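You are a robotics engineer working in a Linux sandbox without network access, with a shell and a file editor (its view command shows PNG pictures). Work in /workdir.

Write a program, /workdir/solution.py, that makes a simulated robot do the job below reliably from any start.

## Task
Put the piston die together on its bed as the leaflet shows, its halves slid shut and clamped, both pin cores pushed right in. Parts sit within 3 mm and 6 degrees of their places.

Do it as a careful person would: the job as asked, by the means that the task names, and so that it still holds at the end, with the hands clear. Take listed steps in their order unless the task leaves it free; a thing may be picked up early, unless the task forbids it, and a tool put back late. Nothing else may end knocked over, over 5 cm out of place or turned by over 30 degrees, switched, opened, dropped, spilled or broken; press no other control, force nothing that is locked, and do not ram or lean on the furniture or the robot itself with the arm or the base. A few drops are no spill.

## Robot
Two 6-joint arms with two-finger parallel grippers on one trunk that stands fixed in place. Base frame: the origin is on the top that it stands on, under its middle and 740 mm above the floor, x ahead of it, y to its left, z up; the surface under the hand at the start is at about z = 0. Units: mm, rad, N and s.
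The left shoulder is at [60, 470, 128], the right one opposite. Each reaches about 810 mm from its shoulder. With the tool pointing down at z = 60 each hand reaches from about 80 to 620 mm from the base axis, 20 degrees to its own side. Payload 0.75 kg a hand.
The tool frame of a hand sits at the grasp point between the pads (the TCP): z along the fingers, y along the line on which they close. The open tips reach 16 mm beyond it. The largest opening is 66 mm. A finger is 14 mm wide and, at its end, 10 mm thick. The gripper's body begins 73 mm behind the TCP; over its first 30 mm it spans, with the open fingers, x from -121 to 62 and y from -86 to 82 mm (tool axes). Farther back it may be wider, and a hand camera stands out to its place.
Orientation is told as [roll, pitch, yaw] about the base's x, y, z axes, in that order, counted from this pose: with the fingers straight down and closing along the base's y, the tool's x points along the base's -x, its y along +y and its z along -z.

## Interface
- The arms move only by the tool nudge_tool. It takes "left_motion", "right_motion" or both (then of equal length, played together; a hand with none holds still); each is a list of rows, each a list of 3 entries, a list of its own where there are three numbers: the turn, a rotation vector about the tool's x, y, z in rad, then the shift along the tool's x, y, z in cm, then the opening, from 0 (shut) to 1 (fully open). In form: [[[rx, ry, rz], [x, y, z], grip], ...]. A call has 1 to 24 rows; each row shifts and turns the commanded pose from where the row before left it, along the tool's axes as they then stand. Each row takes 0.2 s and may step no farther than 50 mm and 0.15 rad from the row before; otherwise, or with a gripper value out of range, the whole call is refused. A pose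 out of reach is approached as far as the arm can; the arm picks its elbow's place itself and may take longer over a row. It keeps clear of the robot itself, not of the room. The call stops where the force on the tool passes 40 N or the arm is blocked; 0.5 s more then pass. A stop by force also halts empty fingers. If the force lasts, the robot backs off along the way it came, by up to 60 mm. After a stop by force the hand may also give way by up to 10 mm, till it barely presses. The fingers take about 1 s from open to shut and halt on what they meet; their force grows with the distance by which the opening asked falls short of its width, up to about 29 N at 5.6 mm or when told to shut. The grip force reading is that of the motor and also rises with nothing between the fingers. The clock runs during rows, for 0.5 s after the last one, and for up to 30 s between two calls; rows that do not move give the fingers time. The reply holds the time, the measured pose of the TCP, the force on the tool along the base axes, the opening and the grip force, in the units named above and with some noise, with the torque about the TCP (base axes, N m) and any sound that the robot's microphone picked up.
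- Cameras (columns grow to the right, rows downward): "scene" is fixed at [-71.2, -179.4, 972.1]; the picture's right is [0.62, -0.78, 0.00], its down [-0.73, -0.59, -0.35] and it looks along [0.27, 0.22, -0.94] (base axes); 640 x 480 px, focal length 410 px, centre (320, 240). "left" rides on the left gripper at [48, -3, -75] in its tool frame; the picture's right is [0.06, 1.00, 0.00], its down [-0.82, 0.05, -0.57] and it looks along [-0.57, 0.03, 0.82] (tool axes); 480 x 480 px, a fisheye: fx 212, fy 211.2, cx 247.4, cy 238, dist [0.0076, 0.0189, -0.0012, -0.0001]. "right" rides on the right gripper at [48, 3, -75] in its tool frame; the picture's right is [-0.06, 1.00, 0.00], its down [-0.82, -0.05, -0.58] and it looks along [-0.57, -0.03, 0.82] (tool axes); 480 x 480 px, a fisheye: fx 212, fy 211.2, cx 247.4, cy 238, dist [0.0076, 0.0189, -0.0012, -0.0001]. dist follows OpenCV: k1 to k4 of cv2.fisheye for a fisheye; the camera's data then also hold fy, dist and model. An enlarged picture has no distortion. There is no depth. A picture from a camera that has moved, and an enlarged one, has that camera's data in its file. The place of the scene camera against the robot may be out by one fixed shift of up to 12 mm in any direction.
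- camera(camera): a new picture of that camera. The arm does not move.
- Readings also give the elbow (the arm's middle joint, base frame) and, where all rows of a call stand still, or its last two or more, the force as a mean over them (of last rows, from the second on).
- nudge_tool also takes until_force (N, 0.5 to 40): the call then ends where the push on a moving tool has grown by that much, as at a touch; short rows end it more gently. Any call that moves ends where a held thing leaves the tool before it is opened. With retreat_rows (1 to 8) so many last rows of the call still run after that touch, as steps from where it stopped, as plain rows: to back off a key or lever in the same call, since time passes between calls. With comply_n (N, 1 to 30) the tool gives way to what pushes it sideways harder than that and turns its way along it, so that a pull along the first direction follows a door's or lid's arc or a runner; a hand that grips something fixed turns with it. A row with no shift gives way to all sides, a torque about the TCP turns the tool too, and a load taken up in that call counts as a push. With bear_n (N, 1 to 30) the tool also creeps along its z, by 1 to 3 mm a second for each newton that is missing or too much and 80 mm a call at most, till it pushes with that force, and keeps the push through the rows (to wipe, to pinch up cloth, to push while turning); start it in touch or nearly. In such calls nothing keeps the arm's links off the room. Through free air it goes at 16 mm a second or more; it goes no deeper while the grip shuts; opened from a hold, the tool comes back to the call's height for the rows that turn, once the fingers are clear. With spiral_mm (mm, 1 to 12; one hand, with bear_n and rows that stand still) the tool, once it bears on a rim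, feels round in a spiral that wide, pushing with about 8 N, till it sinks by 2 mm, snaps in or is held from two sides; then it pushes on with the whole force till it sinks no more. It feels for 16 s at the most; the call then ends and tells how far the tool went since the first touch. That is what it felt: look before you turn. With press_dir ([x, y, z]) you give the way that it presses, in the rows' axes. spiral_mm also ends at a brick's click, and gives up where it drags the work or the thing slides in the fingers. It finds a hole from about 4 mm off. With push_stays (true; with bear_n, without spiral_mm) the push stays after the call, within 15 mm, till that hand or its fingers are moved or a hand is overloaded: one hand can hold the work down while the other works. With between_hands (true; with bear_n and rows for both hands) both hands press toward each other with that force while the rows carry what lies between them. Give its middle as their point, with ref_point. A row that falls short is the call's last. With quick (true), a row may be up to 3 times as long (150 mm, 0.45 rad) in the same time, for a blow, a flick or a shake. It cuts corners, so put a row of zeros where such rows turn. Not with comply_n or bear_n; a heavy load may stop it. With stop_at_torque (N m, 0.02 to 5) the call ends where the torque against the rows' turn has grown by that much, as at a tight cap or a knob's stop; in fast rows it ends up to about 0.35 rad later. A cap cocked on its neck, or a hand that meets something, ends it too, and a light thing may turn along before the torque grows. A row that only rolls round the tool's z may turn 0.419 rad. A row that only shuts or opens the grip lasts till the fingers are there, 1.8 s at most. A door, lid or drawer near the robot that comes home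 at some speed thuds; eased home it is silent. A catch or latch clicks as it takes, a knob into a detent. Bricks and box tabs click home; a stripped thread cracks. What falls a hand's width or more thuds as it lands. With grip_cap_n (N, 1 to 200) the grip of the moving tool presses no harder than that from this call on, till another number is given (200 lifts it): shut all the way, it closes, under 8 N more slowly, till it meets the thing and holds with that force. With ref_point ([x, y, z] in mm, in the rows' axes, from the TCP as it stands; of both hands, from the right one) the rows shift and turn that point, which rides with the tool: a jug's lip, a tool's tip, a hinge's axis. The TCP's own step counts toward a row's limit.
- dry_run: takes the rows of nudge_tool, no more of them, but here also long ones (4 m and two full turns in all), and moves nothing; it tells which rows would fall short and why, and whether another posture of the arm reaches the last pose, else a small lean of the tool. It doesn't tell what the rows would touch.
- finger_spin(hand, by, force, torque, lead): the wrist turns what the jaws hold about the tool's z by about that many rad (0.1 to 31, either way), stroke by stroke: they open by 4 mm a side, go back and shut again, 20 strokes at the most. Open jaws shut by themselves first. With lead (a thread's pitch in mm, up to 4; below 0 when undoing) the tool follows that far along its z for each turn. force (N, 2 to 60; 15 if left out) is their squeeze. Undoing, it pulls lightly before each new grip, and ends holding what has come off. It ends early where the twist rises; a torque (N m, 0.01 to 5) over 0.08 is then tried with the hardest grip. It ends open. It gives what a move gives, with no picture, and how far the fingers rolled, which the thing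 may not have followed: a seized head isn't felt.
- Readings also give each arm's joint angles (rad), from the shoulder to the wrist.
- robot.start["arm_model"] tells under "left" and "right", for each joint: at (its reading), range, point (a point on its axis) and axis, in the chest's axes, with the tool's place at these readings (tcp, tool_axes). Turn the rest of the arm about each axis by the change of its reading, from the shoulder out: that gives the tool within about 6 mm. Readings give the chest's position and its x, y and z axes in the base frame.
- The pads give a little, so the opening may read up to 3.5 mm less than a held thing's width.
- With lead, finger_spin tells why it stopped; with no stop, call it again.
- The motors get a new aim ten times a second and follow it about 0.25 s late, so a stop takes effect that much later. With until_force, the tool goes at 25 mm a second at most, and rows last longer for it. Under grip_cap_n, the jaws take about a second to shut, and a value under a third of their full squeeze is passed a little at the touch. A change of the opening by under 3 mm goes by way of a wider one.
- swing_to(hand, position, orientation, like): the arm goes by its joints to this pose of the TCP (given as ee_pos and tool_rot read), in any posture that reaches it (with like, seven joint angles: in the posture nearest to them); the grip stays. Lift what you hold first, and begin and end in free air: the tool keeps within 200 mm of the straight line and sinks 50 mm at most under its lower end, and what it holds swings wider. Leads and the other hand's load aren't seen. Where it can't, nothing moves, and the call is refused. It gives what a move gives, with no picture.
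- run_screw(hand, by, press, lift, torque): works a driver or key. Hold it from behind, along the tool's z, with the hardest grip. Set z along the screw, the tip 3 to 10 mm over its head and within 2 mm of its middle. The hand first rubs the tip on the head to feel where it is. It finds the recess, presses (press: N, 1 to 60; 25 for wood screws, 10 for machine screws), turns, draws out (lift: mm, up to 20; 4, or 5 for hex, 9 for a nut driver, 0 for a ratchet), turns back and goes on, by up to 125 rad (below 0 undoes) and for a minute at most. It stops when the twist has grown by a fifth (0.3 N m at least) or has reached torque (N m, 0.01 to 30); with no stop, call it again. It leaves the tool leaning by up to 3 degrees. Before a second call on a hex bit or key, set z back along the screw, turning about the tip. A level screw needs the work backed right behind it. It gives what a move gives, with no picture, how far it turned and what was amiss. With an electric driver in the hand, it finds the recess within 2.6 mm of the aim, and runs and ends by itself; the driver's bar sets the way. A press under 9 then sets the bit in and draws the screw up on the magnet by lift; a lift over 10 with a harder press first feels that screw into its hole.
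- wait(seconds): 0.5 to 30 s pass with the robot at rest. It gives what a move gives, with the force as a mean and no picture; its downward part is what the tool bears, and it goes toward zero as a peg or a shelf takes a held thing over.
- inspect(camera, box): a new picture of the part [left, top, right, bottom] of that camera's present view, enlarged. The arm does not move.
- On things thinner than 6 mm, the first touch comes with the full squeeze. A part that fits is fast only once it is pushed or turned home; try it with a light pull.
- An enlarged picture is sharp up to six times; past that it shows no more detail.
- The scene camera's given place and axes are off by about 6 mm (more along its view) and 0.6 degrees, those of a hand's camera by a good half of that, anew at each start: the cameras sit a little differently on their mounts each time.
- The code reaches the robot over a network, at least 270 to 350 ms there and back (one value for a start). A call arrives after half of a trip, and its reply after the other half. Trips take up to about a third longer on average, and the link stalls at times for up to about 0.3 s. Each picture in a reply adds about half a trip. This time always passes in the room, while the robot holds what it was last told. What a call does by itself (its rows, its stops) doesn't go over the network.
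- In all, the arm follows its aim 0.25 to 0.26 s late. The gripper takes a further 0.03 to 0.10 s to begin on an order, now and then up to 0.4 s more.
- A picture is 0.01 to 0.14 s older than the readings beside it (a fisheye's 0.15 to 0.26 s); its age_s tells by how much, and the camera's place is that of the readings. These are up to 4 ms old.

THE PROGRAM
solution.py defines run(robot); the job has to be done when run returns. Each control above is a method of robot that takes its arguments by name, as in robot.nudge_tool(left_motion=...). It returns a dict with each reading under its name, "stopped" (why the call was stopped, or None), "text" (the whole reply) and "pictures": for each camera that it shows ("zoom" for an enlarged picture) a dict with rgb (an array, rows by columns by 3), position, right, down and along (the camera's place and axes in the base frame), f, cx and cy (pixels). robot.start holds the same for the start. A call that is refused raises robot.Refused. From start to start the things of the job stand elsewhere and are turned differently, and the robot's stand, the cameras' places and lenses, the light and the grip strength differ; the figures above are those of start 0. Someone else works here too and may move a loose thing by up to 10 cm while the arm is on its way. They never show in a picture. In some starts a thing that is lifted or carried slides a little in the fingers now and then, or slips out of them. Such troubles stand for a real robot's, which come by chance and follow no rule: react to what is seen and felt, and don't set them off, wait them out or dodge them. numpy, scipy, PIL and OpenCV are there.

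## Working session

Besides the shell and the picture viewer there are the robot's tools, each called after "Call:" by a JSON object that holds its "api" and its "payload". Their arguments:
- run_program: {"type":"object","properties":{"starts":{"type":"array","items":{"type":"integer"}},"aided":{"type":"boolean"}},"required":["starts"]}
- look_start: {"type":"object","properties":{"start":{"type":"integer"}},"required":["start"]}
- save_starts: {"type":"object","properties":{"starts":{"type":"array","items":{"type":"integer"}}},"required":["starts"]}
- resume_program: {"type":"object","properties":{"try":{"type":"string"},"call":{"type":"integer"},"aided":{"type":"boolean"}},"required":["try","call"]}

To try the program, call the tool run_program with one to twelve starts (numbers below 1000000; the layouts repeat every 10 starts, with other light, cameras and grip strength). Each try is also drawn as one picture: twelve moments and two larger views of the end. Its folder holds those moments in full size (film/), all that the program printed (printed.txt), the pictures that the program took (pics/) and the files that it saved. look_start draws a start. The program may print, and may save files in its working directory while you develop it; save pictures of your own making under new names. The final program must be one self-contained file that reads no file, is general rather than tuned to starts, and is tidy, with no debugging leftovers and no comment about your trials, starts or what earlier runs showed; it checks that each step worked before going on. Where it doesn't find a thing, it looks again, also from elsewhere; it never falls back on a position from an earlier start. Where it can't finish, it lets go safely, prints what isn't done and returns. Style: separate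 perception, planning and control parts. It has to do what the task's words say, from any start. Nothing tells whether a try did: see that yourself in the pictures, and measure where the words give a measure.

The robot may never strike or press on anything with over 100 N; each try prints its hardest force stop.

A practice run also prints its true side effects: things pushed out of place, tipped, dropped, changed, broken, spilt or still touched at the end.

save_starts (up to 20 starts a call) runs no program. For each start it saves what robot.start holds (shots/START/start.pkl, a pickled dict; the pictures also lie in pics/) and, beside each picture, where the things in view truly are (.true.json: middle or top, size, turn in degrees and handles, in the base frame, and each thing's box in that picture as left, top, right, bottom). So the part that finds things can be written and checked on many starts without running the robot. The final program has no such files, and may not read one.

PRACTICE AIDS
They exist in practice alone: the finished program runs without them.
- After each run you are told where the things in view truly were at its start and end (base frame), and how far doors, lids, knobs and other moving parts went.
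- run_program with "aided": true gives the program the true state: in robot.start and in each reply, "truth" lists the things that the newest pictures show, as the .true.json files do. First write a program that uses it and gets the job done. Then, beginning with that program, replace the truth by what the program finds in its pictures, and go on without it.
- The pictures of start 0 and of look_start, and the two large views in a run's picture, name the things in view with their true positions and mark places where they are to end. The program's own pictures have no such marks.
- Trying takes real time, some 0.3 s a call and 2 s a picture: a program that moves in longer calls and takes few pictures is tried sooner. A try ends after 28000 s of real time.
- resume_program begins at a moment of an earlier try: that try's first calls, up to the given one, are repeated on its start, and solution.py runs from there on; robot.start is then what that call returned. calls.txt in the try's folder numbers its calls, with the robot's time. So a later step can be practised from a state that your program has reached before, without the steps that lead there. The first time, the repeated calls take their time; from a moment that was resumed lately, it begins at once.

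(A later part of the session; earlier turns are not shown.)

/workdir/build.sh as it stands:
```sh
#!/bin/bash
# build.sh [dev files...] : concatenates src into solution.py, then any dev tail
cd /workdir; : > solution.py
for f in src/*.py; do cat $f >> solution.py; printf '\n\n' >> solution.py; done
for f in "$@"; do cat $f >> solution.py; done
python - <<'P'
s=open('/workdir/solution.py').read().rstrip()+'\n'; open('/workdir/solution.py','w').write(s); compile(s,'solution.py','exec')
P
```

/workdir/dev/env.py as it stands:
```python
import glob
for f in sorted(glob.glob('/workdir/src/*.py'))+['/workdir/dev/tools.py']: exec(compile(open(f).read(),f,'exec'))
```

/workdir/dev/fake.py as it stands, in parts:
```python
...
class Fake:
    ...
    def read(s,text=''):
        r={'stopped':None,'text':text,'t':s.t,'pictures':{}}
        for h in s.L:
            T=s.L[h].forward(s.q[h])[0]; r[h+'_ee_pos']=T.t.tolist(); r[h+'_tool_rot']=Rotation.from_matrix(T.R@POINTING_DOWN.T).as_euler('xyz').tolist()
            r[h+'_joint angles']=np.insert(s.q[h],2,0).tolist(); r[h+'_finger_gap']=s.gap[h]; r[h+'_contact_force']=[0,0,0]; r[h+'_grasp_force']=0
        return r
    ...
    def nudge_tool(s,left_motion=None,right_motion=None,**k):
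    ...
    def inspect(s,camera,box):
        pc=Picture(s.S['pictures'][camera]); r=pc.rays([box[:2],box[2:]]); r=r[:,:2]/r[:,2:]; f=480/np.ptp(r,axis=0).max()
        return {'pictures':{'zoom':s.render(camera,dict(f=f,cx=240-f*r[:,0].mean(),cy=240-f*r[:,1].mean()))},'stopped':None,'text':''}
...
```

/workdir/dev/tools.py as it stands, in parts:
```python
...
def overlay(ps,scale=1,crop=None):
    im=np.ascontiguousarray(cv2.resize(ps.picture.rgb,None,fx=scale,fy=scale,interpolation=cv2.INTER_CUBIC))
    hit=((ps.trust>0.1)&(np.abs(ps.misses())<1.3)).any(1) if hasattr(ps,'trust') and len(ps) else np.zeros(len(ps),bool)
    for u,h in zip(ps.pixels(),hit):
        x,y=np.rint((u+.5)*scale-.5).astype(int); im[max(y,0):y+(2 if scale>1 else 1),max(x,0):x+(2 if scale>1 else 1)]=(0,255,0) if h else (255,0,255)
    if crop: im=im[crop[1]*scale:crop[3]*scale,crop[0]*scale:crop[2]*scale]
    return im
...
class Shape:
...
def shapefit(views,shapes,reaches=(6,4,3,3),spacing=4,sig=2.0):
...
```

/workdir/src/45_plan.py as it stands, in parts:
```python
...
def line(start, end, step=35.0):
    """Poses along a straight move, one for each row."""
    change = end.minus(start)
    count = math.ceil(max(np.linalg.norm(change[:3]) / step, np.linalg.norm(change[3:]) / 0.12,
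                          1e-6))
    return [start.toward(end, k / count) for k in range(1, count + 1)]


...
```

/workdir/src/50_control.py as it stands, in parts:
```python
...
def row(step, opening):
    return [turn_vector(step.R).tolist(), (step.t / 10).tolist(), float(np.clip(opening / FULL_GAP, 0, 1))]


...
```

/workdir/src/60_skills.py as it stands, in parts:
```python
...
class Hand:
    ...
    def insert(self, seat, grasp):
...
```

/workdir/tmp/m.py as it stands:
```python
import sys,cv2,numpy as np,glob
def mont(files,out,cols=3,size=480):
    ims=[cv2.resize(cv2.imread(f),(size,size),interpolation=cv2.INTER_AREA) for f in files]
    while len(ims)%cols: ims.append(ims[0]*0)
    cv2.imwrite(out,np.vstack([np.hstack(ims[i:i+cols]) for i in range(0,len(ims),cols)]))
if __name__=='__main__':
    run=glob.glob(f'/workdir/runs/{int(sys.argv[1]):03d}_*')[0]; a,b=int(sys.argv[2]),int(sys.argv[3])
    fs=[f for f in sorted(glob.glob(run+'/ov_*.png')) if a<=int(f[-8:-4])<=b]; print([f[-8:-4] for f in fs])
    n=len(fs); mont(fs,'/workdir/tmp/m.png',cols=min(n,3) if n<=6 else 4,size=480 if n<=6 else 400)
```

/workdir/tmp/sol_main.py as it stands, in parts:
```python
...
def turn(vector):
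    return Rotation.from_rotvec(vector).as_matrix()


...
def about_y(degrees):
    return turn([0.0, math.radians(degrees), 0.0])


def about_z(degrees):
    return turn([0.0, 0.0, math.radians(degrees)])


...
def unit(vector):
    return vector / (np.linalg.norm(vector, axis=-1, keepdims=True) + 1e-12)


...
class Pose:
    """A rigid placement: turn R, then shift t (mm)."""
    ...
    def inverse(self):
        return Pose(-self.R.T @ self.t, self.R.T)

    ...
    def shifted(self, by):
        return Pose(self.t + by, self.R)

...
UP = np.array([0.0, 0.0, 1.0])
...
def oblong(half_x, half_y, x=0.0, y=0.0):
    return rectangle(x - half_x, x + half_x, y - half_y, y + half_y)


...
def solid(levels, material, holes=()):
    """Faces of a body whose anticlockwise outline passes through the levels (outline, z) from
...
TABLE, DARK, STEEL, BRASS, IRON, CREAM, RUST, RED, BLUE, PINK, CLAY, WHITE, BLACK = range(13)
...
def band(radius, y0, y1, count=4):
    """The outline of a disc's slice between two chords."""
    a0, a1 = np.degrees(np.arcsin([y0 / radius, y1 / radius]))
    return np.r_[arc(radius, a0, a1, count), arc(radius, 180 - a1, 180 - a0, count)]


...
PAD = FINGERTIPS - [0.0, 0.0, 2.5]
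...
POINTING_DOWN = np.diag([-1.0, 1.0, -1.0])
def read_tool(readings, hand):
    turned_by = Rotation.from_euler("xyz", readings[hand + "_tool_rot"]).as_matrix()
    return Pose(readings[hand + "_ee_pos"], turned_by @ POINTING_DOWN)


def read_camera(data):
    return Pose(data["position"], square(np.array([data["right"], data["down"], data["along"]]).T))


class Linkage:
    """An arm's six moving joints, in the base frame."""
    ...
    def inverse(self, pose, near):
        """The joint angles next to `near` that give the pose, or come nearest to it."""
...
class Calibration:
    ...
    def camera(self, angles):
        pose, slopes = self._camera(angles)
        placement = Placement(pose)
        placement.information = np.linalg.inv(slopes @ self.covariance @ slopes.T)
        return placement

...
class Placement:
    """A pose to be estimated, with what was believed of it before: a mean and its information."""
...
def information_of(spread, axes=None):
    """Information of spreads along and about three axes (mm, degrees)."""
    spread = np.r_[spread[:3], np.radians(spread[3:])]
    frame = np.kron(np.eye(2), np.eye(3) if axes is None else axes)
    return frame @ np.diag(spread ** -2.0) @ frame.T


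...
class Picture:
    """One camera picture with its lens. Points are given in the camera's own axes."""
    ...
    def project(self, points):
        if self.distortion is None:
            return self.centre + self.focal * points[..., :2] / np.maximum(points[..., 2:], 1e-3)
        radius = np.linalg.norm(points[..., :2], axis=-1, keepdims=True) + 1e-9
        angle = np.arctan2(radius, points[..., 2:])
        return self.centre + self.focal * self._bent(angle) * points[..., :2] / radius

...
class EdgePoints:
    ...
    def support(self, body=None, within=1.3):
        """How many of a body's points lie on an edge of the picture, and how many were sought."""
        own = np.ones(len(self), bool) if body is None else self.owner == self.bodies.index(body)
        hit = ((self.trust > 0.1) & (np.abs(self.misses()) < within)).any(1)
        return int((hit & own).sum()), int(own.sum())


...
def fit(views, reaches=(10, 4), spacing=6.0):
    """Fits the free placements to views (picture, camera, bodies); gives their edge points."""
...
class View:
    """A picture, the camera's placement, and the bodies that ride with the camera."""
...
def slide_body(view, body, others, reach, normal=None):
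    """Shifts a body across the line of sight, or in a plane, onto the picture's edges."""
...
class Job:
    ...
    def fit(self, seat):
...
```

Call:
{"api": "run_program", "payload": {"starts": [9]}}

```text
start 9: the program ran to its end; ended at 249 s after 126 calls; force stops 0; side effects: none; picture: runs/016_start9/film.png
truly, at the start (base frame, mm): side core middle [275.0, 371.0, 28.0], turned 90.0 degrees; side core middle [275.0, 269.0, 28.0], turned -90.0 degrees; wedge core middle [275.0, 320.0, 28.0], turned -90.0 degrees; left die half middle [181.0, 186.0, 24.0], turned -81.0 degrees; die clamp middle [11.0, 130.0, 17.0], turned -71.0 degrees; pin core middle [170.0, 286.0, 15.0], turned 0.0 degrees; dowel middle [206.0, -385.0, 19.0], turned -90.0 degrees; right die half middle [211.0, -169.0, 24.0], turned -81.0 degrees; die clamp middle [89.0, 276.0, 17.0], turned -67.0 degrees; pin core middle [170.0, -286.0, 15.0], turned 180.0 degrees; dowel middle [254.0, -385.0, 19.0], turned -90.0 degrees; ring insert middle [14.0, 276.0, 5.0], turned -119.0 degrees; crown die middle [316.0, -291.0, 12.0], turned -115.0 degrees; feeder sleeve middle [70.0, -37.0, 18.0], turned -101.0 degrees; foam filter middle [75.0, -228.0, 9.0], turned -90.0 degrees; pouring cup middle [11.0, -238.0, 20.0], turned -77.0 degrees
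truly, at the end (base frame, mm): side core middle [210.0, 12.0, 35.0], turned 90.0 degrees; side core middle [210.0, -12.0, 35.0], turned -90.0 degrees; wedge core middle [210.0, 0.0, 35.0], turned 90.0 degrees; left die half middle [181.0, 186.0, 24.0], turned -81.0 degrees; die clamp middle [11.0, 130.0, 17.0], turned -71.0 degrees; pin core middle [170.0, 286.0, 15.0], turned 0.0 degrees; dowel middle [206.0, -385.0, 19.0], turned -90.0 degrees; right die half middle [211.0, -169.0, 24.0], turned -81.0 degrees; die clamp middle [89.0, 276.0, 17.0], turned -67.0 degrees; pin core middle [170.0, -286.0, 15.0], turned 180.0 degrees; dowel middle [254.0, -385.0, 19.0], turned -90.0 degrees; ring insert middle [14.0, 276.0, 5.0], turned -119.0 degrees; crown die middle [316.0, -291.0, 12.0], turned -115.0 degrees; feeder sleeve middle [70.0, -37.0, 18.0], turned -101.0 degrees; foam filter middle [75.0, -228.0, 9.0], turned -90.0 degrees; pouring cup middle [11.0, -238.0, 20.0], turned -77.0 degrees
survey: [] [204.82  -1.67  -0.  ] 2.069458284400321
== 0 right side core at call 16
  [17] grasp left 2.92 [1.   0.02 0.  ] [ 1.    0.04 -0.  ]
  [24] at grasp [ 1.08 -1.65  0.79]
  [26] held True  [1.69 0.17 0.13] [0.3  1.69 0.1 ] 10.7
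  [33] held True  [ 0.27  0.27 -0.28] [-1.26  1.06  0.21] 10.6
  [33] line 7.00 [ 0.07  2.55 -6.81] [1.04 1.44 0.07]
  [35] line 3.50 [ 1.24 -0.02 -3.26] [-1.18  0.21 -0.31]
  [37] line 2.50 [ 0.96  0.76 -2.93] [ 0.05  0.08 -0.54]
  [39] line 2.00 [ 0.9   0.88 -2.87] [ 0.43  0.07 -0.29]
  [41] line 1.50 [-0.12  0.84 -2.89] [ 0.2   0.42 -0.08]
  [43] held True slip [-3.89  0.29  1.32] [  1.34 -29.35   0.8 ] 10.9
  [43] pushed 7.93 [ 3.9  3.4 16.5]
  [47] line 7.00 [ 3.32  1.83 -5.54] [ 0.5  -0.24  0.18]
  [49] line 3.50 [ 1.61 -2.46  0.32] [-0.61  0.41  0.27]
  [51] line 2.50 [ 3.29  0.   -2.02] [-0.19 -0.07 -0.19]
  [53] line 2.00 [ 2.14  0.7  -1.37] [ 0.08  0.14 -0.03]
  [55] line 1.50 [ 2.05  0.42 -1.45] [0.03 0.03 0.03]
  [57] pushed -2.58 [-2.4  1.6  7.1]
  [62] done True [-2.27  1.81  4.66]
== 1 left side core at call 62
  [63] grasp left 5.00 [-1.   -0.05  0.  ] [-1.   -0.04  0.  ]
  [71] at grasp [-1.9   0.13 -4.39]
  [80] held True  [ 0.13 -0.01 -0.64] [ 0.54  0.2  -0.08] 10.7
  [80] line 7.00 [ 0.13  0.5  -7.63] [ 0.57 -0.2  -0.15]
  [82] held True  [0.08 0.03 0.45] [-1.14  0.79  0.19] 10.7
  [82] line 3.50 [ 0.14  1.08 -3.88] [-0.82 -0.42  0.46]
  [84] held True  [-0.19 -0.05  0.17] [ 0.29 -1.26 -0.03] 10.7
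  [84] line 2.50 [-0.78  1.54 -2.72] [0.57 1.27 0.01]
  [86] line 2.00 [ 0.13  0.36 -3.12] [ 0.75 -0.56 -0.53]
  [88] pushed 0.87 [-0.9  1.9  9.3]
  [93] done True [3.93 1.68 1.8 ]
== 2 wedge core at call 93
  [94] grasp left 5.97 [ 0.02 -1.    0.  ] [-0.04  1.    0.  ]
  [101] at grasp [ 0.45 -0.52  0.22]
  [103] held True  [0.16 0.12 0.12] [1.69 2.23 0.49] 37.3
  [109] held True  [-0.32 -0.08  0.2 ] [ 0.39 -2.94 -0.25] 37.3
  [111] held True  [0.48 0.05 0.08] [-0.66  2.81 -0.34] 37.3
  [111] line 7.00 [-0.48 -0.75 -8.72] [-2.73  0.57 -0.49]
  [113] line 3.50 [1.35 1.35 1.35] [-0.17  0.09  0.  ]
  [115] line 2.50 [ 0.89 -0.71 -1.35] [-0.03 -0.5  -0.04]
  [117] line 2.00 [-1.03  1.55 -4.05] [ 0.59  0.23 -0.03]
  [119] line 1.50 [ 0.41 -2.49 -2.1 ] [-0.68  0.03 -0.09]
  [121] held True  [-0.39 -0.16 -0.32] [ 1.38 -2.96  0.48] 37.3
  [121] pushed -0.33 [-1.7  3.1  6.8]
  [126] done True [-0.46  4.53  7.37]
```

```bash
cd /workdir && python - <<'E'
import sys; sys.path.insert(0,'tmp')
from m import mont
r='runs/016_start9/'
mont([r+f'ov_{i:04d}.png' for i in (26,41,43,55,57,61,88,92,111,119,121,125)],'tmp/m.png',4,440)
E
cat > tmp/j.py <<'E'
# joint lags from the log alone
import sys,glob,pickle
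exec(open('/workdir/dev/env.py').read())
np.set_printoptions(precision=1,suppress=True,linewidth=200)
run=glob.glob(f'/workdir/runs/{int(sys.argv[1]):03d}_*')[0]; a,b=int(sys.argv[2]),int(sys.argv[3])
L=pickle.load(open(run+'/log.pkl','rb')); S=L[0][2]
K={h:Linkage(S,h) for h in('left','right')}; C={h:read_tool(S,h) for h in K}; Q={}; A={}
for i,(n,k,r) in enumerate(L):
    if n!='nudge_tool': continue
    h='left' if 'left_motion' in k else 'right'
    for rv,t,g in k[h+'_motion']: C[h]=C[h]@Pose(np.array(t)*10,turn(rv))
    q=K[h].inverse(read_tool(r,h),np.array(r[h+'_joint angles'])[K[h].moving]); aim=K[h].inverse(C[h],q)
    if a<=i<=b and h in Q: print(i,h[0],len(k[h+'_motion']),'cmd',(aim-A[h])*1e3,'moved',(q-Q[h])*1e3,'lag',(aim-q)*1e3)
    Q[h]=q; A[h]=aim
E
python tmp/j.py 16 0 42;  python tmp/j.py 16 63 126
```

```text
6 r 10 cmd [-476.1 -127.5  161.6   26.5  -76.8 -476.7] moved [-467.  -111.7  154.4   20.5  -74.8 -470.5] lag [ -5.9 -21.9  -3.    5.2  -2.3  -5.2]
8 r 14 cmd [ 727.3 -100.7  149.4    0.5  -29.5 -338.5] moved [ 715.8 -120.7  159.6    6.8  -28.4 -342. ] lag [  5.6  -1.9 -13.2  -1.1  -3.3  -1.8]
10 r 17 cmd [-1057.2  -253.2   108.3   -11.6   142.7   338.8] moved [-1051.6  -255.3   110.4   -13.4   136.8   328. ] lag [ -0.1   0.3 -15.4   0.7   2.5   9. ]
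11 l 12 cmd [ 787.4  500.5 -464.     0.   -28.7  438.3] moved [ 785.   493.9 -454.5   -5.1  -24.2  436.4] lag [  1.5  -4.4 -12.5   0.7   1.4  -0.3]
13 l 10 cmd [-463.9 -132.8  161.9   -7.4  -84.1 -477.3] moved [-459.5 -115.3  151.6   -6.5  -82.7 -472.9] lag [ -2.9 -21.9  -2.1  -0.2  -0.   -4.7]
15 l 14 cmd [ 753.9 -102.1  156.9   16.7  -34.3 -276.4] moved [ 748.6 -121.9  171.2   14.4  -29.9 -275.3] lag [  2.4  -2.1 -16.5   2.1  -4.3  -5.8]
18 l 22 cmd [ -613.8    71.7   223.    -19.6  -279.9 -2357. ] moved [ -612.8    74.4   207.6   -14.2  -281.3 -2367.3] lag [ 1.4 -4.9 -1.1 -3.3 -2.9  4.5]
20 l 4 cmd [ -10.7   60.1   57.1   15.7 -121.9   20.4] moved [  -8.3   57.8   52.7   11.3 -118.1   15.4] lag [-1.1 -2.5  3.3  1.1 -6.7  9.4]
22 l 2 cmd [ 13.2  12.9  37.  -30.  -67.3  22.5] moved [ 10.5  10.   39.  -26.  -70.7  32.8] lag [ 1.7  0.4  1.3 -2.9 -3.3 -0.9]
24 l 2 cmd [  0.    2.3  13.  -14.3 -24.8   0. ] moved [  1.2   3.   15.5 -16.9 -27.9   5. ] lag [ 0.5 -0.3 -1.2 -0.3 -0.2 -5.8]
25 l 2 cmd [-0. -0.  0.  0.  0. -0.] moved [ 0.4  3.2 -0.1 -0.4  0.2 -8.2] lag [ 0.  -3.5 -1.1  0.1 -0.4  2.3]
27 l 1 cmd [  5.3 -10.3  -6.7   2.6   3.9   1.8] moved [ 1.1  0.  -0.1 -0.1  0.1  3.1] lag [  4.2 -13.8  -7.8   2.8   3.4   1. ]
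28 l 7 cmd [  0.  -95.9 -88.9   7.1 169.3 -14.7] moved [  2.5 -88.9 -78.4   8.6 165.3 -19.4] lag [  1.8 -20.8 -18.3   1.3   7.4   5.7]
29 l 14 cmd [ 483.1  732.9 -982.6   63.8  321.8  460. ] moved [  483.8   719.5 -1000.8    63.3   333.1   468.4] lag [ 1.1 -7.4 -0.2  1.8 -3.8 -2.7]
32 l 3 cmd [ -5.7 -27.8  57.5  -8.2 -77.2  -2.2] moved [ -0.9   0.8  50.7  -4.3 -71.5  -1.1] lag [ -3.7 -36.    6.6  -2.   -9.5  -3.8]
34 l 1 cmd [ -6.2  45.8 -33.7  20.8  32.8  -6.8] moved [ -6.1  14.9 -12.5  13.3  20.6 -11. ] lag [ -3.9  -5.1 -14.6   5.5   2.7   0.4]
36 l 1 cmd [ -3.8 -41.7  42.   10.  -40.3 -10.6] moved [ -4.8 -10.8  18.8  10.5 -23.7  -5.5] lag [ -2.9 -36.1   8.5   5.  -13.9  -4.7]
38 l 1 cmd [ 0.8  0.  -0.5 -0.   0.  -6.4] moved [-1.3 -3.8  6.6  3.6 -6.8 -5.2] lag [ -0.7 -32.4   1.4   1.4  -7.1  -5.8]
40 l 1 cmd [  0.   34.1 -26.1  -6.8  14.   -0.5] moved [-0.2  2.1 -2.4 -3.6  1.5 -4.3] lag [ -0.6  -0.4 -22.3  -1.9   5.4  -2.1]
42 l 8 cmd [  1.4  22.3  51.3   8.1 -60.7  -2.6] moved [-26.5   7.4  19.3  -1.7 -46.2  -3.3] lag [27.3 14.5  9.7  8.  -9.1 -1.3]
64 l 24 cmd [-745.7 -732.4  872.6  429.4 -106.1 1740.2] moved [-741.6 -750.6  855.7  428.6  -98.1 1734.3] lag [ -3.9 -18.    4.   -0.3  -5.4   5.9]
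65 l 7 cmd [-305.4  -82.8   67.9   86.4   21.8  188.7] moved [-303.3  -86.5   68.5   81.6   15.7  190.2] lag [ -6.  -14.3   3.3   4.5   0.8   4.4]
67 l 4 cmd [  14.   115.8   69.3  -12.6 -154.3   18.7] moved [   9.1   97.4   71.7  -10.  -148.4   24.6] lag [-1.1  4.1  0.9  2.  -5.2 -1.5]
69 l 1 cmd [  1.1   9.8  20.9  10.4 -40.4 -14.5] moved [ -1.8  18.8  18.6  10.6 -37.5 -14.5] lag [ 1.8 -4.9  3.3  1.8 -8.1 -1.5]
71 l 2 cmd [  0.  -32.6  14.1  -8.3 -27.1   0.7] moved [  1.4 -20.4  12.9  -9.2 -25.6  -0.2] lag [  0.4 -17.1   4.5   2.7  -9.5  -0.6]
72 l 2 cmd [-0. -0.  0.  0. -0. -0.] moved [-0.6 -1.8  2.2  1.2 -3.1 -1.3] lag [  1.  -15.2   2.3   1.6  -6.4   0.7]
74 l 1 cmd [-0.5  7.  -9.4  1.5  5.3  3.2] moved [-0.  -0.2 -0.2  0.   0.4 -0. ] lag [ 0.5 -8.  -7.   3.1 -1.5  3.9]
75 l 7 cmd [   1.7  -99.3 -102.5    3.1  185.3   -5.6] moved [  1.6 -95.1 -90.4  -0.1 178.3   1.4] lag [  0.6 -12.2 -19.1   6.3   5.5  -3.1]
76 l 17 cmd [ 826.9  818.3 -992.6  -29.1  231.9  822.1] moved [  825.7   815.9 -1016.9   -20.5   245.8   818.7] lag [ 1.9 -9.8  5.2 -2.3 -8.3  0.2]
79 l 3 cmd [  6.4   6.4  33.4 -15.9 -44.   -0. ] moved [  5.4   6.2  33.3 -14.3 -43.7   1.6] lag [ 2.9 -9.6  5.3 -3.9 -8.6 -1.4]
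81 l 1 cmd [  3.1   9.7 -23.4  -6.9  -0.    4.6] moved [  5.8   7.2  -1.2 -12.5  -4.5  -0.4] lag [  0.2  -7.1 -16.9   1.7  -4.1   3.6]
83 l 1 cmd [ -0.  -37.6  49.8  -4.2 -34.1  11.3] moved [  0.2 -13.6  27.1  -0.8 -33.    8.2] lag [ -0.  -31.1   5.7  -1.7  -5.3   6.6]
85 l 1 cmd [-11.9  30.7 -35.   24.2  32.3 -17.5] moved [-7.7  4.9 -9.6 17.8 18.  -4.2] lag [ -4.2  -5.2 -19.8   4.8   9.1  -6.7]
87 l 8 cmd [ 10.1  28.2  43.7 -20.2 -54.   11.2] moved [  6.7  19.9  21.4 -14.2 -39.9   4.1] lag [-0.9  3.1  2.5 -1.2 -5.   0.3]
89 l 1 cmd [ -0.7 -19.7 -13.3   1.9  10.1  -0.8] moved [ 0.1  0.2 -0.7  0.   0.5  0. ] lag [ -1.7 -16.9 -10.1   0.7   4.6  -0.5]
90 l 2 cmd [-0.  0. -0.  0.  0. -0.] moved [-0.7  0.6 -1.4 -1.7  6.5 -0.2] lag [ -0.9 -17.5  -8.8   2.4  -1.9  -0.3]
91 l 4 cmd [ -0.  -40.7 -66.    3.3  94.6  -9.3] moved [  0.1 -23.1 -57.7   0.8  90.   -1.7] lag [ -1.1 -35.2 -17.1   4.9   2.7  -7.9]
95 l 18 cmd [-688.8 -706.5  923.    79.9 -173.8  871.4] moved [-687.7 -723.8  907.5   84.7 -178.3  856.4] lag [ -2.2 -17.9  -1.6   0.1   7.3   7.1]
97 l 4 cmd [  16.8  102.3   59.8  -22.4 -135.5   26.1] moved [  10.3   81.6   59.9  -17.8 -127.9   25.9] lag [ 4.2  2.9 -1.7 -4.5 -0.4  7.3]
99 l 2 cmd [ 17.2  33.4  26.5 -21.8 -52.7  37.2] moved [ 19.9  36.4  23.4 -22.7 -48.   37.7] lag [ 1.5 -0.   1.4 -3.5 -5.2  6.8]
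101 l 3 cmd [-10.1   5.   14.8   8.6 -28.   -8.7] moved [ -6.    6.3  14.2   4.2 -30.8  -4.3] lag [-2.6 -1.4  1.9  0.9 -2.4  2.4]
102 l 2 cmd [-0.  0. -0.  0. -0. -0.] moved [-2.5  1.1  1.3 -0.1 -2.4 -1.5] lag [-0.1 -2.5  0.7  0.9  0.   3.8]
104 l 1 cmd [  2.8 -12.7  -8.6  -2.1   5.3   5. ] moved [ 1.2  0.5 -1.  -1.9  1.6  4.3] lag [  1.6 -15.7  -7.    0.7   3.7   4.6]
105 l 7 cmd [  1.4 -97.9 -98.    0.5 179.6  -3.5] moved [  2.3 -96.1 -85.4  -1.4 174.7   4.9] lag [  0.7 -17.6 -19.5   2.5   8.5  -3.7]
106 l 24 cmd [  594.2   505.9  -734.4   -14.6   189.2 -1903.7] moved [  593.4   497.7  -737.9   -10.8   195.5 -1897.8] lag [  1.5  -9.4 -16.   -1.3   2.2  -9.6]
107 l 8 cmd [  74.9  197.6 -270.3    0.    66.2 -566.7] moved [  74.8  200.3 -290.8   -1.4   75.2 -573.7] lag [  1.6 -12.    4.5   0.1  -6.9  -2.6]
110 l 3 cmd [  8.7  39.4 -43.5 -17.3  33.7  -0. ] moved [  6.   38.1 -25.1 -14.2  27.6  -0.9] lag [  4.3 -10.7 -13.9  -3.   -0.8  -1.7]
112 l 1 cmd [-13.8 -54.7  88.   29.4 -91.3 -18.8] moved [ -2.9 -20.4  66.4  18.  -80.9 -13.5] lag [ -6.6 -45.    7.6   8.4 -11.2  -7. ]
114 l 1 cmd [-4.2 -4.8  0.   3.  16.5 -3. ] moved [ -7.8 -10.3  10.   10.5  -2.1  -8.1] lag [ -3.  -39.5  -2.4   0.8   7.5  -2. ]
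116 l 1 cmd [  7.6  -0.  -20.8 -11.3 -13.1   9.6] moved [ 1.2 -0.1 -9.  -6.9 -0.1  2.8] lag [  3.4 -39.4 -14.2  -3.6  -5.5   4.8]
118 l 1 cmd [-0.  30.9 17.6 -0.  18.  -0. ] moved [ 0.7 -1.4  4.8 -3.4  8.1  1.1] lag [ 2.7 -7.1 -1.5 -0.1  4.4  3.7]
120 l 21 cmd [  -4.    49.    94.9    4.8 -162.3   -1.4] moved [   0.9   48.5   91.2    1.9 -146.     8.4] lag [ -2.1  -6.6   2.2   2.8 -11.9  -6.1]
122 l 1 cmd [  3.6 -13.7 -16.   -4.6  11.9   9.4] moved [ 0.6  0.   0.  -0.9 -0.3 -2.1] lag [  0.9 -20.3 -13.8  -0.9   0.4   5.4]
123 l 2 cmd [-0.  0. -0. -0.  0. -0.] moved [-0.2 -0.4  0.1  0.5 -1.5  1.7] lag [  1.1 -19.9 -13.9  -1.4   1.9   3.7]
124 l 4 cmd [  2.6 -47.5 -56.8  -4.1  85.1  -6.6] moved [  2.7 -31.5 -53.2  -3.6  80.4   0.2] lag [  1.  -35.9 -17.4  -1.8   6.5  -3.1]
```

View /workdir/tmp/m.png

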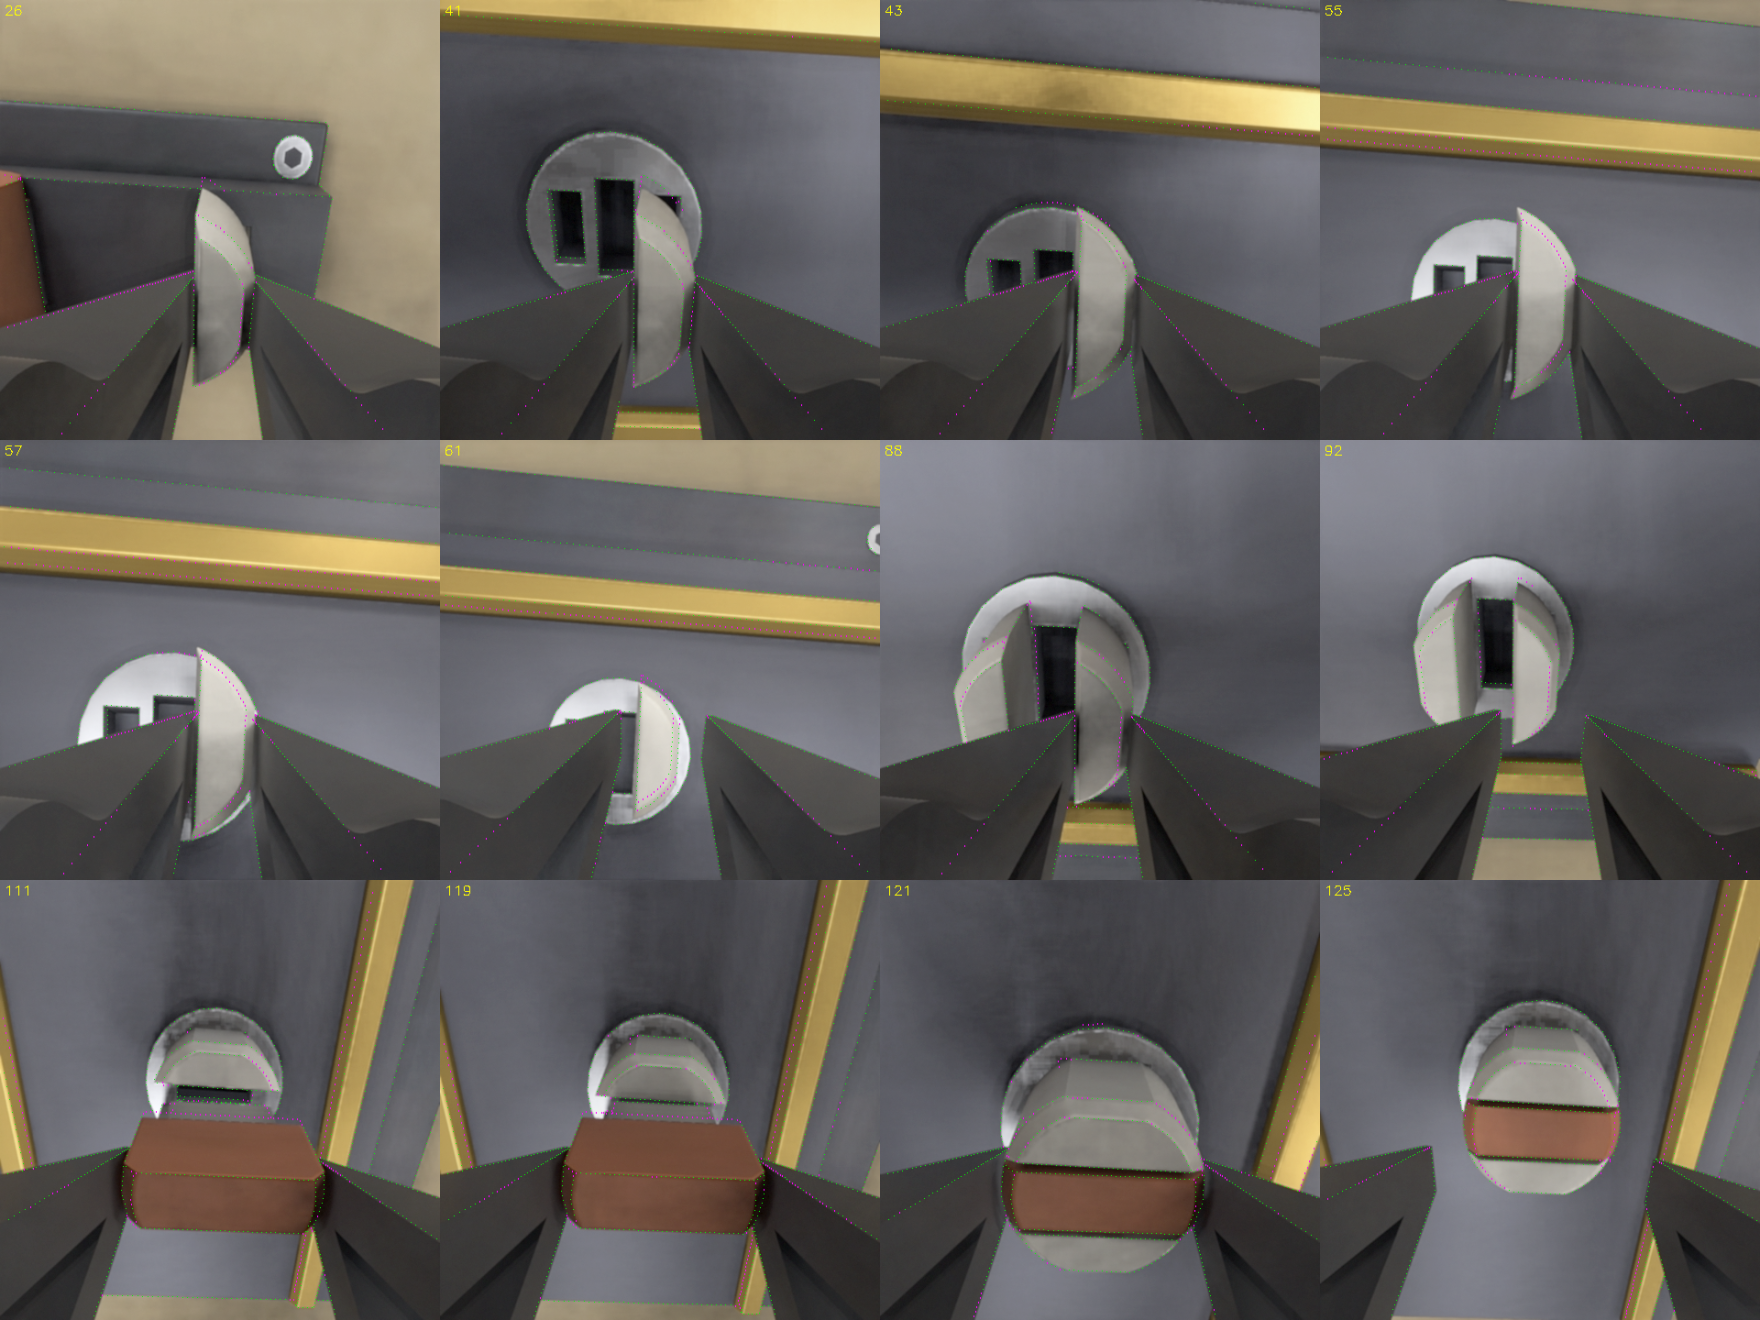

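```bash
cd /workdir && cat > dev/show.py <<'E'
import pickle
def run(robot):
    S=robot.start; h=HAND; out=[]
    sc=robot.camera(camera='scene')['pictures']['scene']; cam=read_camera(sc); pic=Picture(sc)
    sg=1 if h=='left' else -1
    P=np.array([170.,sg*60,430.]); v=unit(cam.t-P)
    robot.nudge_tool(**{h+'_motion':[[[0,0,0],[0,0,-3],0]]*3})
    z0=np.array([0.3,-sg*1.,0]); z0=unit(z0-v*(z0@v))
    for a,roll in ((0,0),(0,90),(45,45),(80,0)):
        z=np.cos(np.radians(a))*z0+np.sin(np.radians(a))*v; x=unit(v-z*(v@z)); R=np.c_[x,np.cross(z,x),z]@about_z(roll+180)
        o=Rotation.from_matrix(R@POINTING_DOWN).as_euler('xyz')
        try: r=robot.swing_to(hand=h,position=P.tolist(),orientation=o.tolist())
        except robot.Refused as e: print(e); continue
        u=pic.project(cam.inverse(read_tool(r,h)([3,0,28]))); 
        d=robot.inspect(camera='scene',box=[int(u[0]-50),int(u[1]-38),int(u[0]+50),int(u[1]+37)])['pictures']['zoom']; out.append(d); print(r['text'][:80],d['f']/np.linalg.norm(cam.t-P),'px/mm')
    pickle.dump(out,open('show.pkl','wb'))
    cv2.imwrite('m.png',np.hstack([(255*(d['rgb'][40:440,120:520]/255.)**.7).astype(np.uint8) for d in out])[...,::-1])
E
echo "HAND='left'" > tmp/h.py; ./build.sh tmp/h.py dev/show.py
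```

```text
(no output)
```

Call:
{"api": "resume_program", "payload": {"try": "016_start9", "call": 28}}

```text
start 9: the program crashed; ended at 101 s after 6 calls; force stops 0; side effects: die side is still touched; picture: runs/017_start9/film.png
truly, at the start (base frame, mm): side core middle [275.0, 371.0, 28.0], turned 90.0 degrees; side core middle [275.0, 269.0, 28.0], turned -90.0 degrees; wedge core middle [275.0, 320.0, 28.0], turned -90.0 degrees; left die half middle [181.0, 186.0, 24.0], turned -81.0 degrees; die clamp middle [11.0, 130.0, 17.0], turned -71.0 degrees; pin core middle [170.0, 286.0, 15.0], turned 0.0 degrees; dowel middle [206.0, -385.0, 19.0], turned -90.0 degrees; right die half middle [211.0, -169.0, 24.0], turned -81.0 degrees; die clamp middle [89.0, 276.0, 17.0], turned -67.0 degrees; pin core middle [170.0, -286.0, 15.0], turned 180.0 degrees; dowel middle [254.0, -385.0, 19.0], turned -90.0 degrees; ring insert middle [14.0, 276.0, 5.0], turned -119.0 degrees; crown die middle [316.0, -291.0, 12.0], turned -115.0 degrees; feeder sleeve middle [70.0, -37.0, 18.0], turned -101.0 degrees; foam filter middle [75.0, -228.0, 9.0], turned -90.0 degrees; pouring cup middle [11.0, -238.0, 20.0], turned -77.0 degrees
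truly, at the end (base frame, mm): side core middle [275.0, 371.0, 28.0], turned 90.0 degrees; side core middle [269.0, 270.0, 163.0], turned -90.0 degrees; wedge core middle [275.0, 320.0, 28.0], turned -90.0 degrees; left die half middle [181.0, 186.0, 24.0], turned -81.0 degrees; die clamp middle [11.0, 130.0, 17.0], turned -71.0 degrees; pin core middle [170.0, 286.0, 15.0], turned 0.0 degrees; dowel middle [206.0, -385.0, 19.0], turned -90.0 degrees; right die half middle [211.0, -169.0, 24.0], turned -81.0 degrees; die clamp middle [89.0, 276.0, 17.0], turned -67.0 degrees; pin core middle [170.0, -286.0, 15.0], turned 180.0 degrees; dowel middle [254.0, -385.0, 19.0], turned -90.0 degrees; ring insert middle [14.0, 276.0, 5.0], turned -119.0 degrees; crown die middle [316.0, -291.0, 12.0], turned -115.0 degrees; feeder sleeve middle [70.0, -37.0, 18.0], turned -101.0 degrees; foam filter middle [75.0, -228.0, 9.0], turned -90.0 degrees; pouring cup middle [11.0, -238.0, 20.0], turned -77.0 degrees
it found no way there; nothing moved
it found no way there; nothing moved
it found no way there; nothing moved
it found no way there; nothing moved
Traceback (most recent call last):
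  File "solution.py", line 1868, in run
    cv2.imwrite('m.png',np.hstack([(255*(d['rgb'][40:440,120:520]/255.)**.7).astype(np.uint8) for d in out])[...,::-1])
                        ~~~~~~~~~^^^^^^^^^^^^^^^^^^^^^^^^^^^^^^^^^^^^^^^^^^^^^^^^^^^^^^^^^^^^^^^^^^^^^^^^^^^
ValueError: need at least one array to concatenate
```

Call:
{"api": "resume_program", "payload": {"try": "016_start9", "call": 105}}

```text
start 9: the program ran to its end; ended at 219 s after 7 calls; force stops 0; side effects: die centre is still touched; picture: runs/018_start9/film.png
truly, at the start (base frame, mm): side core middle [275.0, 371.0, 28.0], turned 90.0 degrees; side core middle [275.0, 269.0, 28.0], turned -90.0 degrees; wedge core middle [275.0, 320.0, 28.0], turned -90.0 degrees; left die half middle [181.0, 186.0, 24.0], turned -81.0 degrees; die clamp middle [11.0, 130.0, 17.0], turned -71.0 degrees; pin core middle [170.0, 286.0, 15.0], turned 0.0 degrees; dowel middle [206.0, -385.0, 19.0], turned -90.0 degrees; right die half middle [211.0, -169.0, 24.0], turned -81.0 degrees; die clamp middle [89.0, 276.0, 17.0], turned -67.0 degrees; pin core middle [170.0, -286.0, 15.0], turned 180.0 degrees; dowel middle [254.0, -385.0, 19.0], turned -90.0 degrees; ring insert middle [14.0, 276.0, 5.0], turned -119.0 degrees; crown die middle [316.0, -291.0, 12.0], turned -115.0 degrees; feeder sleeve middle [70.0, -37.0, 18.0], turned -101.0 degrees; foam filter middle [75.0, -228.0, 9.0], turned -90.0 degrees; pouring cup middle [11.0, -238.0, 20.0], turned -77.0 degrees
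truly, at the end (base frame, mm): side core middle [210.0, 12.0, 35.0], turned 90.0 degrees; side core middle [221.0, -14.0, 44.0], turned -90.0 degrees; wedge core middle [181.0, 39.0, 438.0], turned 19.0 degrees; left die half middle [181.0, 186.0, 24.0], turned -81.0 degrees; die clamp middle [11.0, 130.0, 17.0], turned -71.0 degrees; pin core middle [170.0, 286.0, 15.0], turned 0.0 degrees; dowel middle [206.0, -385.0, 19.0], turned -90.0 degrees; right die half middle [211.0, -169.0, 24.0], turned -81.0 degrees; die clamp middle [89.0, 276.0, 17.0], turned -67.0 degrees; pin core middle [170.0, -286.0, 15.0], turned 180.0 degrees; dowel middle [254.0, -385.0, 19.0], turned -90.0 degrees; ring insert middle [14.0, 276.0, 5.0], turned -119.0 degrees; crown die middle [316.0, -291.0, 12.0], turned -115.0 degrees; feeder sleeve middle [70.0, -37.0, 18.0], turned -101.0 degrees; foam filter middle [75.0, -228.0, 9.0], turned -90.0 degrees; pouring cup middle [11.0, -238.0, 20.0], turned -77.0 degrees
it found no way there; nothing moved
t: 217.6
left_ee_pos: [171.9, 58.9, 425.3]
left_tool_rot: [1.92, 0.386, -2.854]
 5.347220481050798 px/mm
it found no way there; nothing moved
it found no way there; nothing moved
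```

```bash
cd /workdir && cat > dev/show.py <<'E'
import pickle
def run(robot):
    S=robot.start; h=HAND; out=[]
    sc=robot.camera(camera='scene')['pictures']['scene']; cam=read_camera(sc); pic=Picture(sc)
    sg=1 if h=='left' else -1
    P=np.array([200.,-sg*60,400.]); here=[read_tool(S,h)]
    def go(p):
        rows=[]
        for q in line(here[0],p): rows.append(row(here[0].inverse@q,0)); here[0]=q
        for i in range(0,len(rows),24): r=robot.nudge_tool(**{h+'_motion':rows[i:i+24]})
        return r
    go(here[0].shifted(UP*80))
    z0=unit(np.array([140.,-sg*530,0])); 
    yaw=math.degrees(math.atan2(z0[1],z0[0]))
    for a,roll in ((90,0),(90,90),(135,45)):
        R=about_z(yaw)@about_y(-a)@POINTING_DOWN@about_z(roll)
        if roll==0: go(Pose(P-UP*150,about_z(yaw)@about_y(-45)@POINTING_DOWN))
        r=go(Pose(P,R))
        u=pic.project(cam.inverse(read_tool(r,h)([3,0,28]))); 
        d=robot.inspect(camera='scene',box=[int(u[0]-50),int(u[1]-38),int(u[0]+50),int(u[1]+37)])['pictures']['zoom']; out.append(d); print(r['text'][:80],d['f']/np.linalg.norm(cam.t-P),'px/mm')
    pickle.dump(out,open('show.pkl','wb'))
    cv2.imwrite('m.png',np.hstack([(255*(d['rgb'][:,80:560]/255.)**.7).astype(np.uint8) for d in out])[...,::-1])
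E
./build.sh tmp/h.py dev/show.py
```

```text
(no output)
```

Call:
{"api": "resume_program", "payload": {"try": "016_start9", "call": 28}}

```text
start 9: the program ran to its end; ended at 114 s after 9 calls; force stops 0; side effects: die side is still touched; picture: runs/019_start9/film.png
truly, at the start (base frame, mm): side core middle [275.0, 371.0, 28.0], turned 90.0 degrees; side core middle [275.0, 269.0, 28.0], turned -90.0 degrees; wedge core middle [275.0, 320.0, 28.0], turned -90.0 degrees; left die half middle [181.0, 186.0, 24.0], turned -81.0 degrees; die clamp middle [11.0, 130.0, 17.0], turned -71.0 degrees; pin core middle [170.0, 286.0, 15.0], turned 0.0 degrees; dowel middle [206.0, -385.0, 19.0], turned -90.0 degrees; right die half middle [211.0, -169.0, 24.0], turned -81.0 degrees; die clamp middle [89.0, 276.0, 17.0], turned -67.0 degrees; pin core middle [170.0, -286.0, 15.0], turned 180.0 degrees; dowel middle [254.0, -385.0, 19.0], turned -90.0 degrees; ring insert middle [14.0, 276.0, 5.0], turned -119.0 degrees; crown die middle [316.0, -291.0, 12.0], turned -115.0 degrees; feeder sleeve middle [70.0, -37.0, 18.0], turned -101.0 degrees; foam filter middle [75.0, -228.0, 9.0], turned -90.0 degrees; pouring cup middle [11.0, -238.0, 20.0], turned -77.0 degrees
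truly, at the end (base frame, mm): side core middle [275.0, 371.0, 28.0], turned 90.0 degrees; side core middle [206.0, -79.0, 426.0], turned 51.0 degrees; wedge core middle [275.0, 320.0, 28.0], turned -90.0 degrees; left die half middle [181.0, 186.0, 24.0], turned -81.0 degrees; die clamp middle [11.0, 130.0, 17.0], turned -71.0 degrees; pin core middle [170.0, 286.0, 15.0], turned 0.0 degrees; dowel middle [206.0, -385.0, 19.0], turned -90.0 degrees; right die half middle [211.0, -169.0, 24.0], turned -81.0 degrees; die clamp middle [89.0, 276.0, 17.0], turned -67.0 degrees; pin core middle [170.0, -286.0, 15.0], turned 180.0 degrees; dowel middle [254.0, -385.0, 19.0], turned -90.0 degrees; ring insert middle [14.0, 276.0, 5.0], turned -119.0 degrees; crown die middle [316.0, -291.0, 12.0], turned -115.0 degrees; feeder sleeve middle [70.0, -37.0, 18.0], turned -101.0 degrees; foam filter middle [75.0, -228.0, 9.0], turned -90.0 degrees; pouring cup middle [11.0, -238.0, 20.0], turned -77.0 degrees
t: 105.8
left_ee_pos: [197.4, -65.0, 397.9]
left_tool_rot: [1.082, -1.543, -2.39 4.769157997713936 px/mm
t: 110.0
left_ee_pos: [197.8, -64.2, 397.6]
left_tool_rot: [1.56, 0.016, -2.885] 4.769157997713936 px/mm
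t: 113.5
left_ee_pos: [196.1, -59.8, 405.5]
left_tool_rot: [2.504, -0.506, 2.794 4.769157997713936 px/mm
```

```bash
cd /workdir && python - <<'E'
import cv2,numpy as np
cv2.imwrite('tmp/m.png',np.hstack([cv2.imread('runs/019_start9/m.png'),cv2.resize(cv2.imread('runs/018_start9/m.png'),(480,480))]))
E
```

```text
(no output)
```

View /workdir/tmp/m.png

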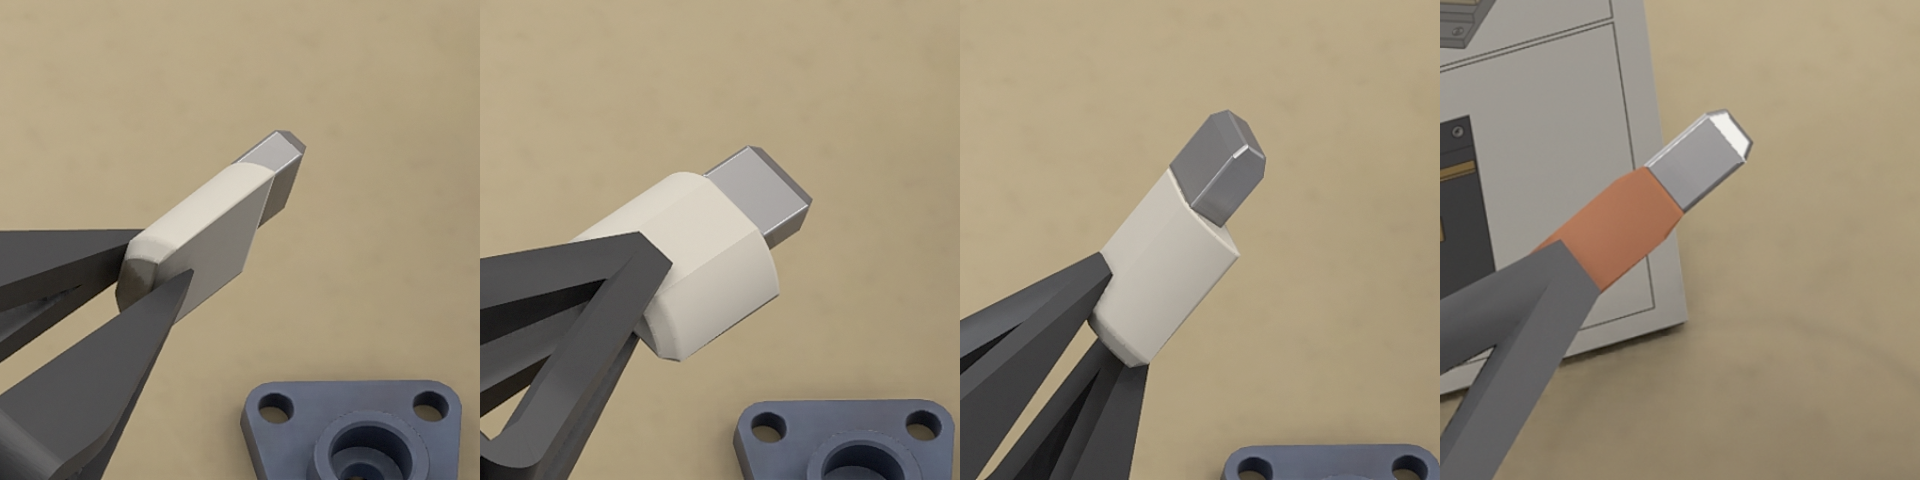

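```bash
cd /workdir && cat > tmp/f1.py <<'E'
exec(open('/workdir/dev/env.py').read()); import pickle
def side(r=19.2,y0=6.7,y1=17.5,h=31.5,cr=2.3,ch=3.5,cy=1.5,tx=9,ty=3.5,yc=12.8,tl=14,tc=2,tcw=1.5):
    body=band(r,y0,y1,6); mid=band(r-.3*cr,y0,y1-.3*cy,6); top=band(r-cr,y0,y1-cy,6)
    return solid([(body,0),(body,h-ch),(mid,h-.3*ch),(top,h)],CREAM)+solid([(oblong(tx-tcw,ty-tcw,0,yc),-tl),(oblong(tx,ty,0,yc),tc-tl),(oblong(tx,ty,0,yc),0)],STEEL)
S=Shape(side); D=pickle.load(open('runs/019_start9/show.pkl','rb'))
import re
T=[([197.4,-65.0,397.9],[1.082,-1.543,-2.395]),([197.8,-64.2,397.6],[1.56,0.016,-2.885]),([196.1,-59.8,405.5],[2.504,-0.506,2.794])]
views=[]
for d,(t,o) in zip(D,T):
    best=None
    for spin in (0,180):
        tool=Pose(t,Rotation.from_euler('xyz',o).as_matrix()@POINTING_DOWN); R=about_z(spin)@POINTING_DOWN
        pl=Placement(tool@Pose(np.array([0,12.1,22.5])-R@PAD,R).inverse,(15,15,15,8,8,8)); cam=Placement(read_camera(d)); pic=Picture(d)
        b=S.body(pl); v=View(pic,cam,[])
        slide_body(v,b,[],150); pl.prior=pl.pose
        ps=fit([(pic,cam,[b])],(20,12,8,4),4)[0]; s=ps.support(); print(spin,s)
        if best is None or s[0]>best[0]: best=(s[0],(pic,cam,[b]))
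    pl=best[1][2][0].placement; eye=best[1][1].pose; pl.information=information_of((10,10,4,8,8,8),eye.R); pl.prior=pl.pose
    views.append(best[1])
sets=shapefit(views,[S],(6,4,3,3),3)
cv2.imwrite('tmp/m.png',np.hstack([overlay(p,2,(160,80,460,400)) for p in sets])[...,::-1])
E
OMP_NUM_THREADS=1 python tmp/f1.py
```

```text
0 (121, 219)
180 (80, 229)
0 (47, 242)
180 (31, 263)
0 (141, 270)
180 (54, 205)
side r=19.59?, y0=6.97?, y1=17.62?, h=31.78, cr=7.77?, ch=4.31, cy=3.92?, tx=9.83, ty=3.79, yc=13.45?, tl=15.31, tc=2.72, tcw=1.65/workdir/src/20_models.py:36: RuntimeWarning: invalid value encountered in arcsin
  a0, a1 = np.degrees(np.arcsin([y0 / radius, y1 / radius]))
```

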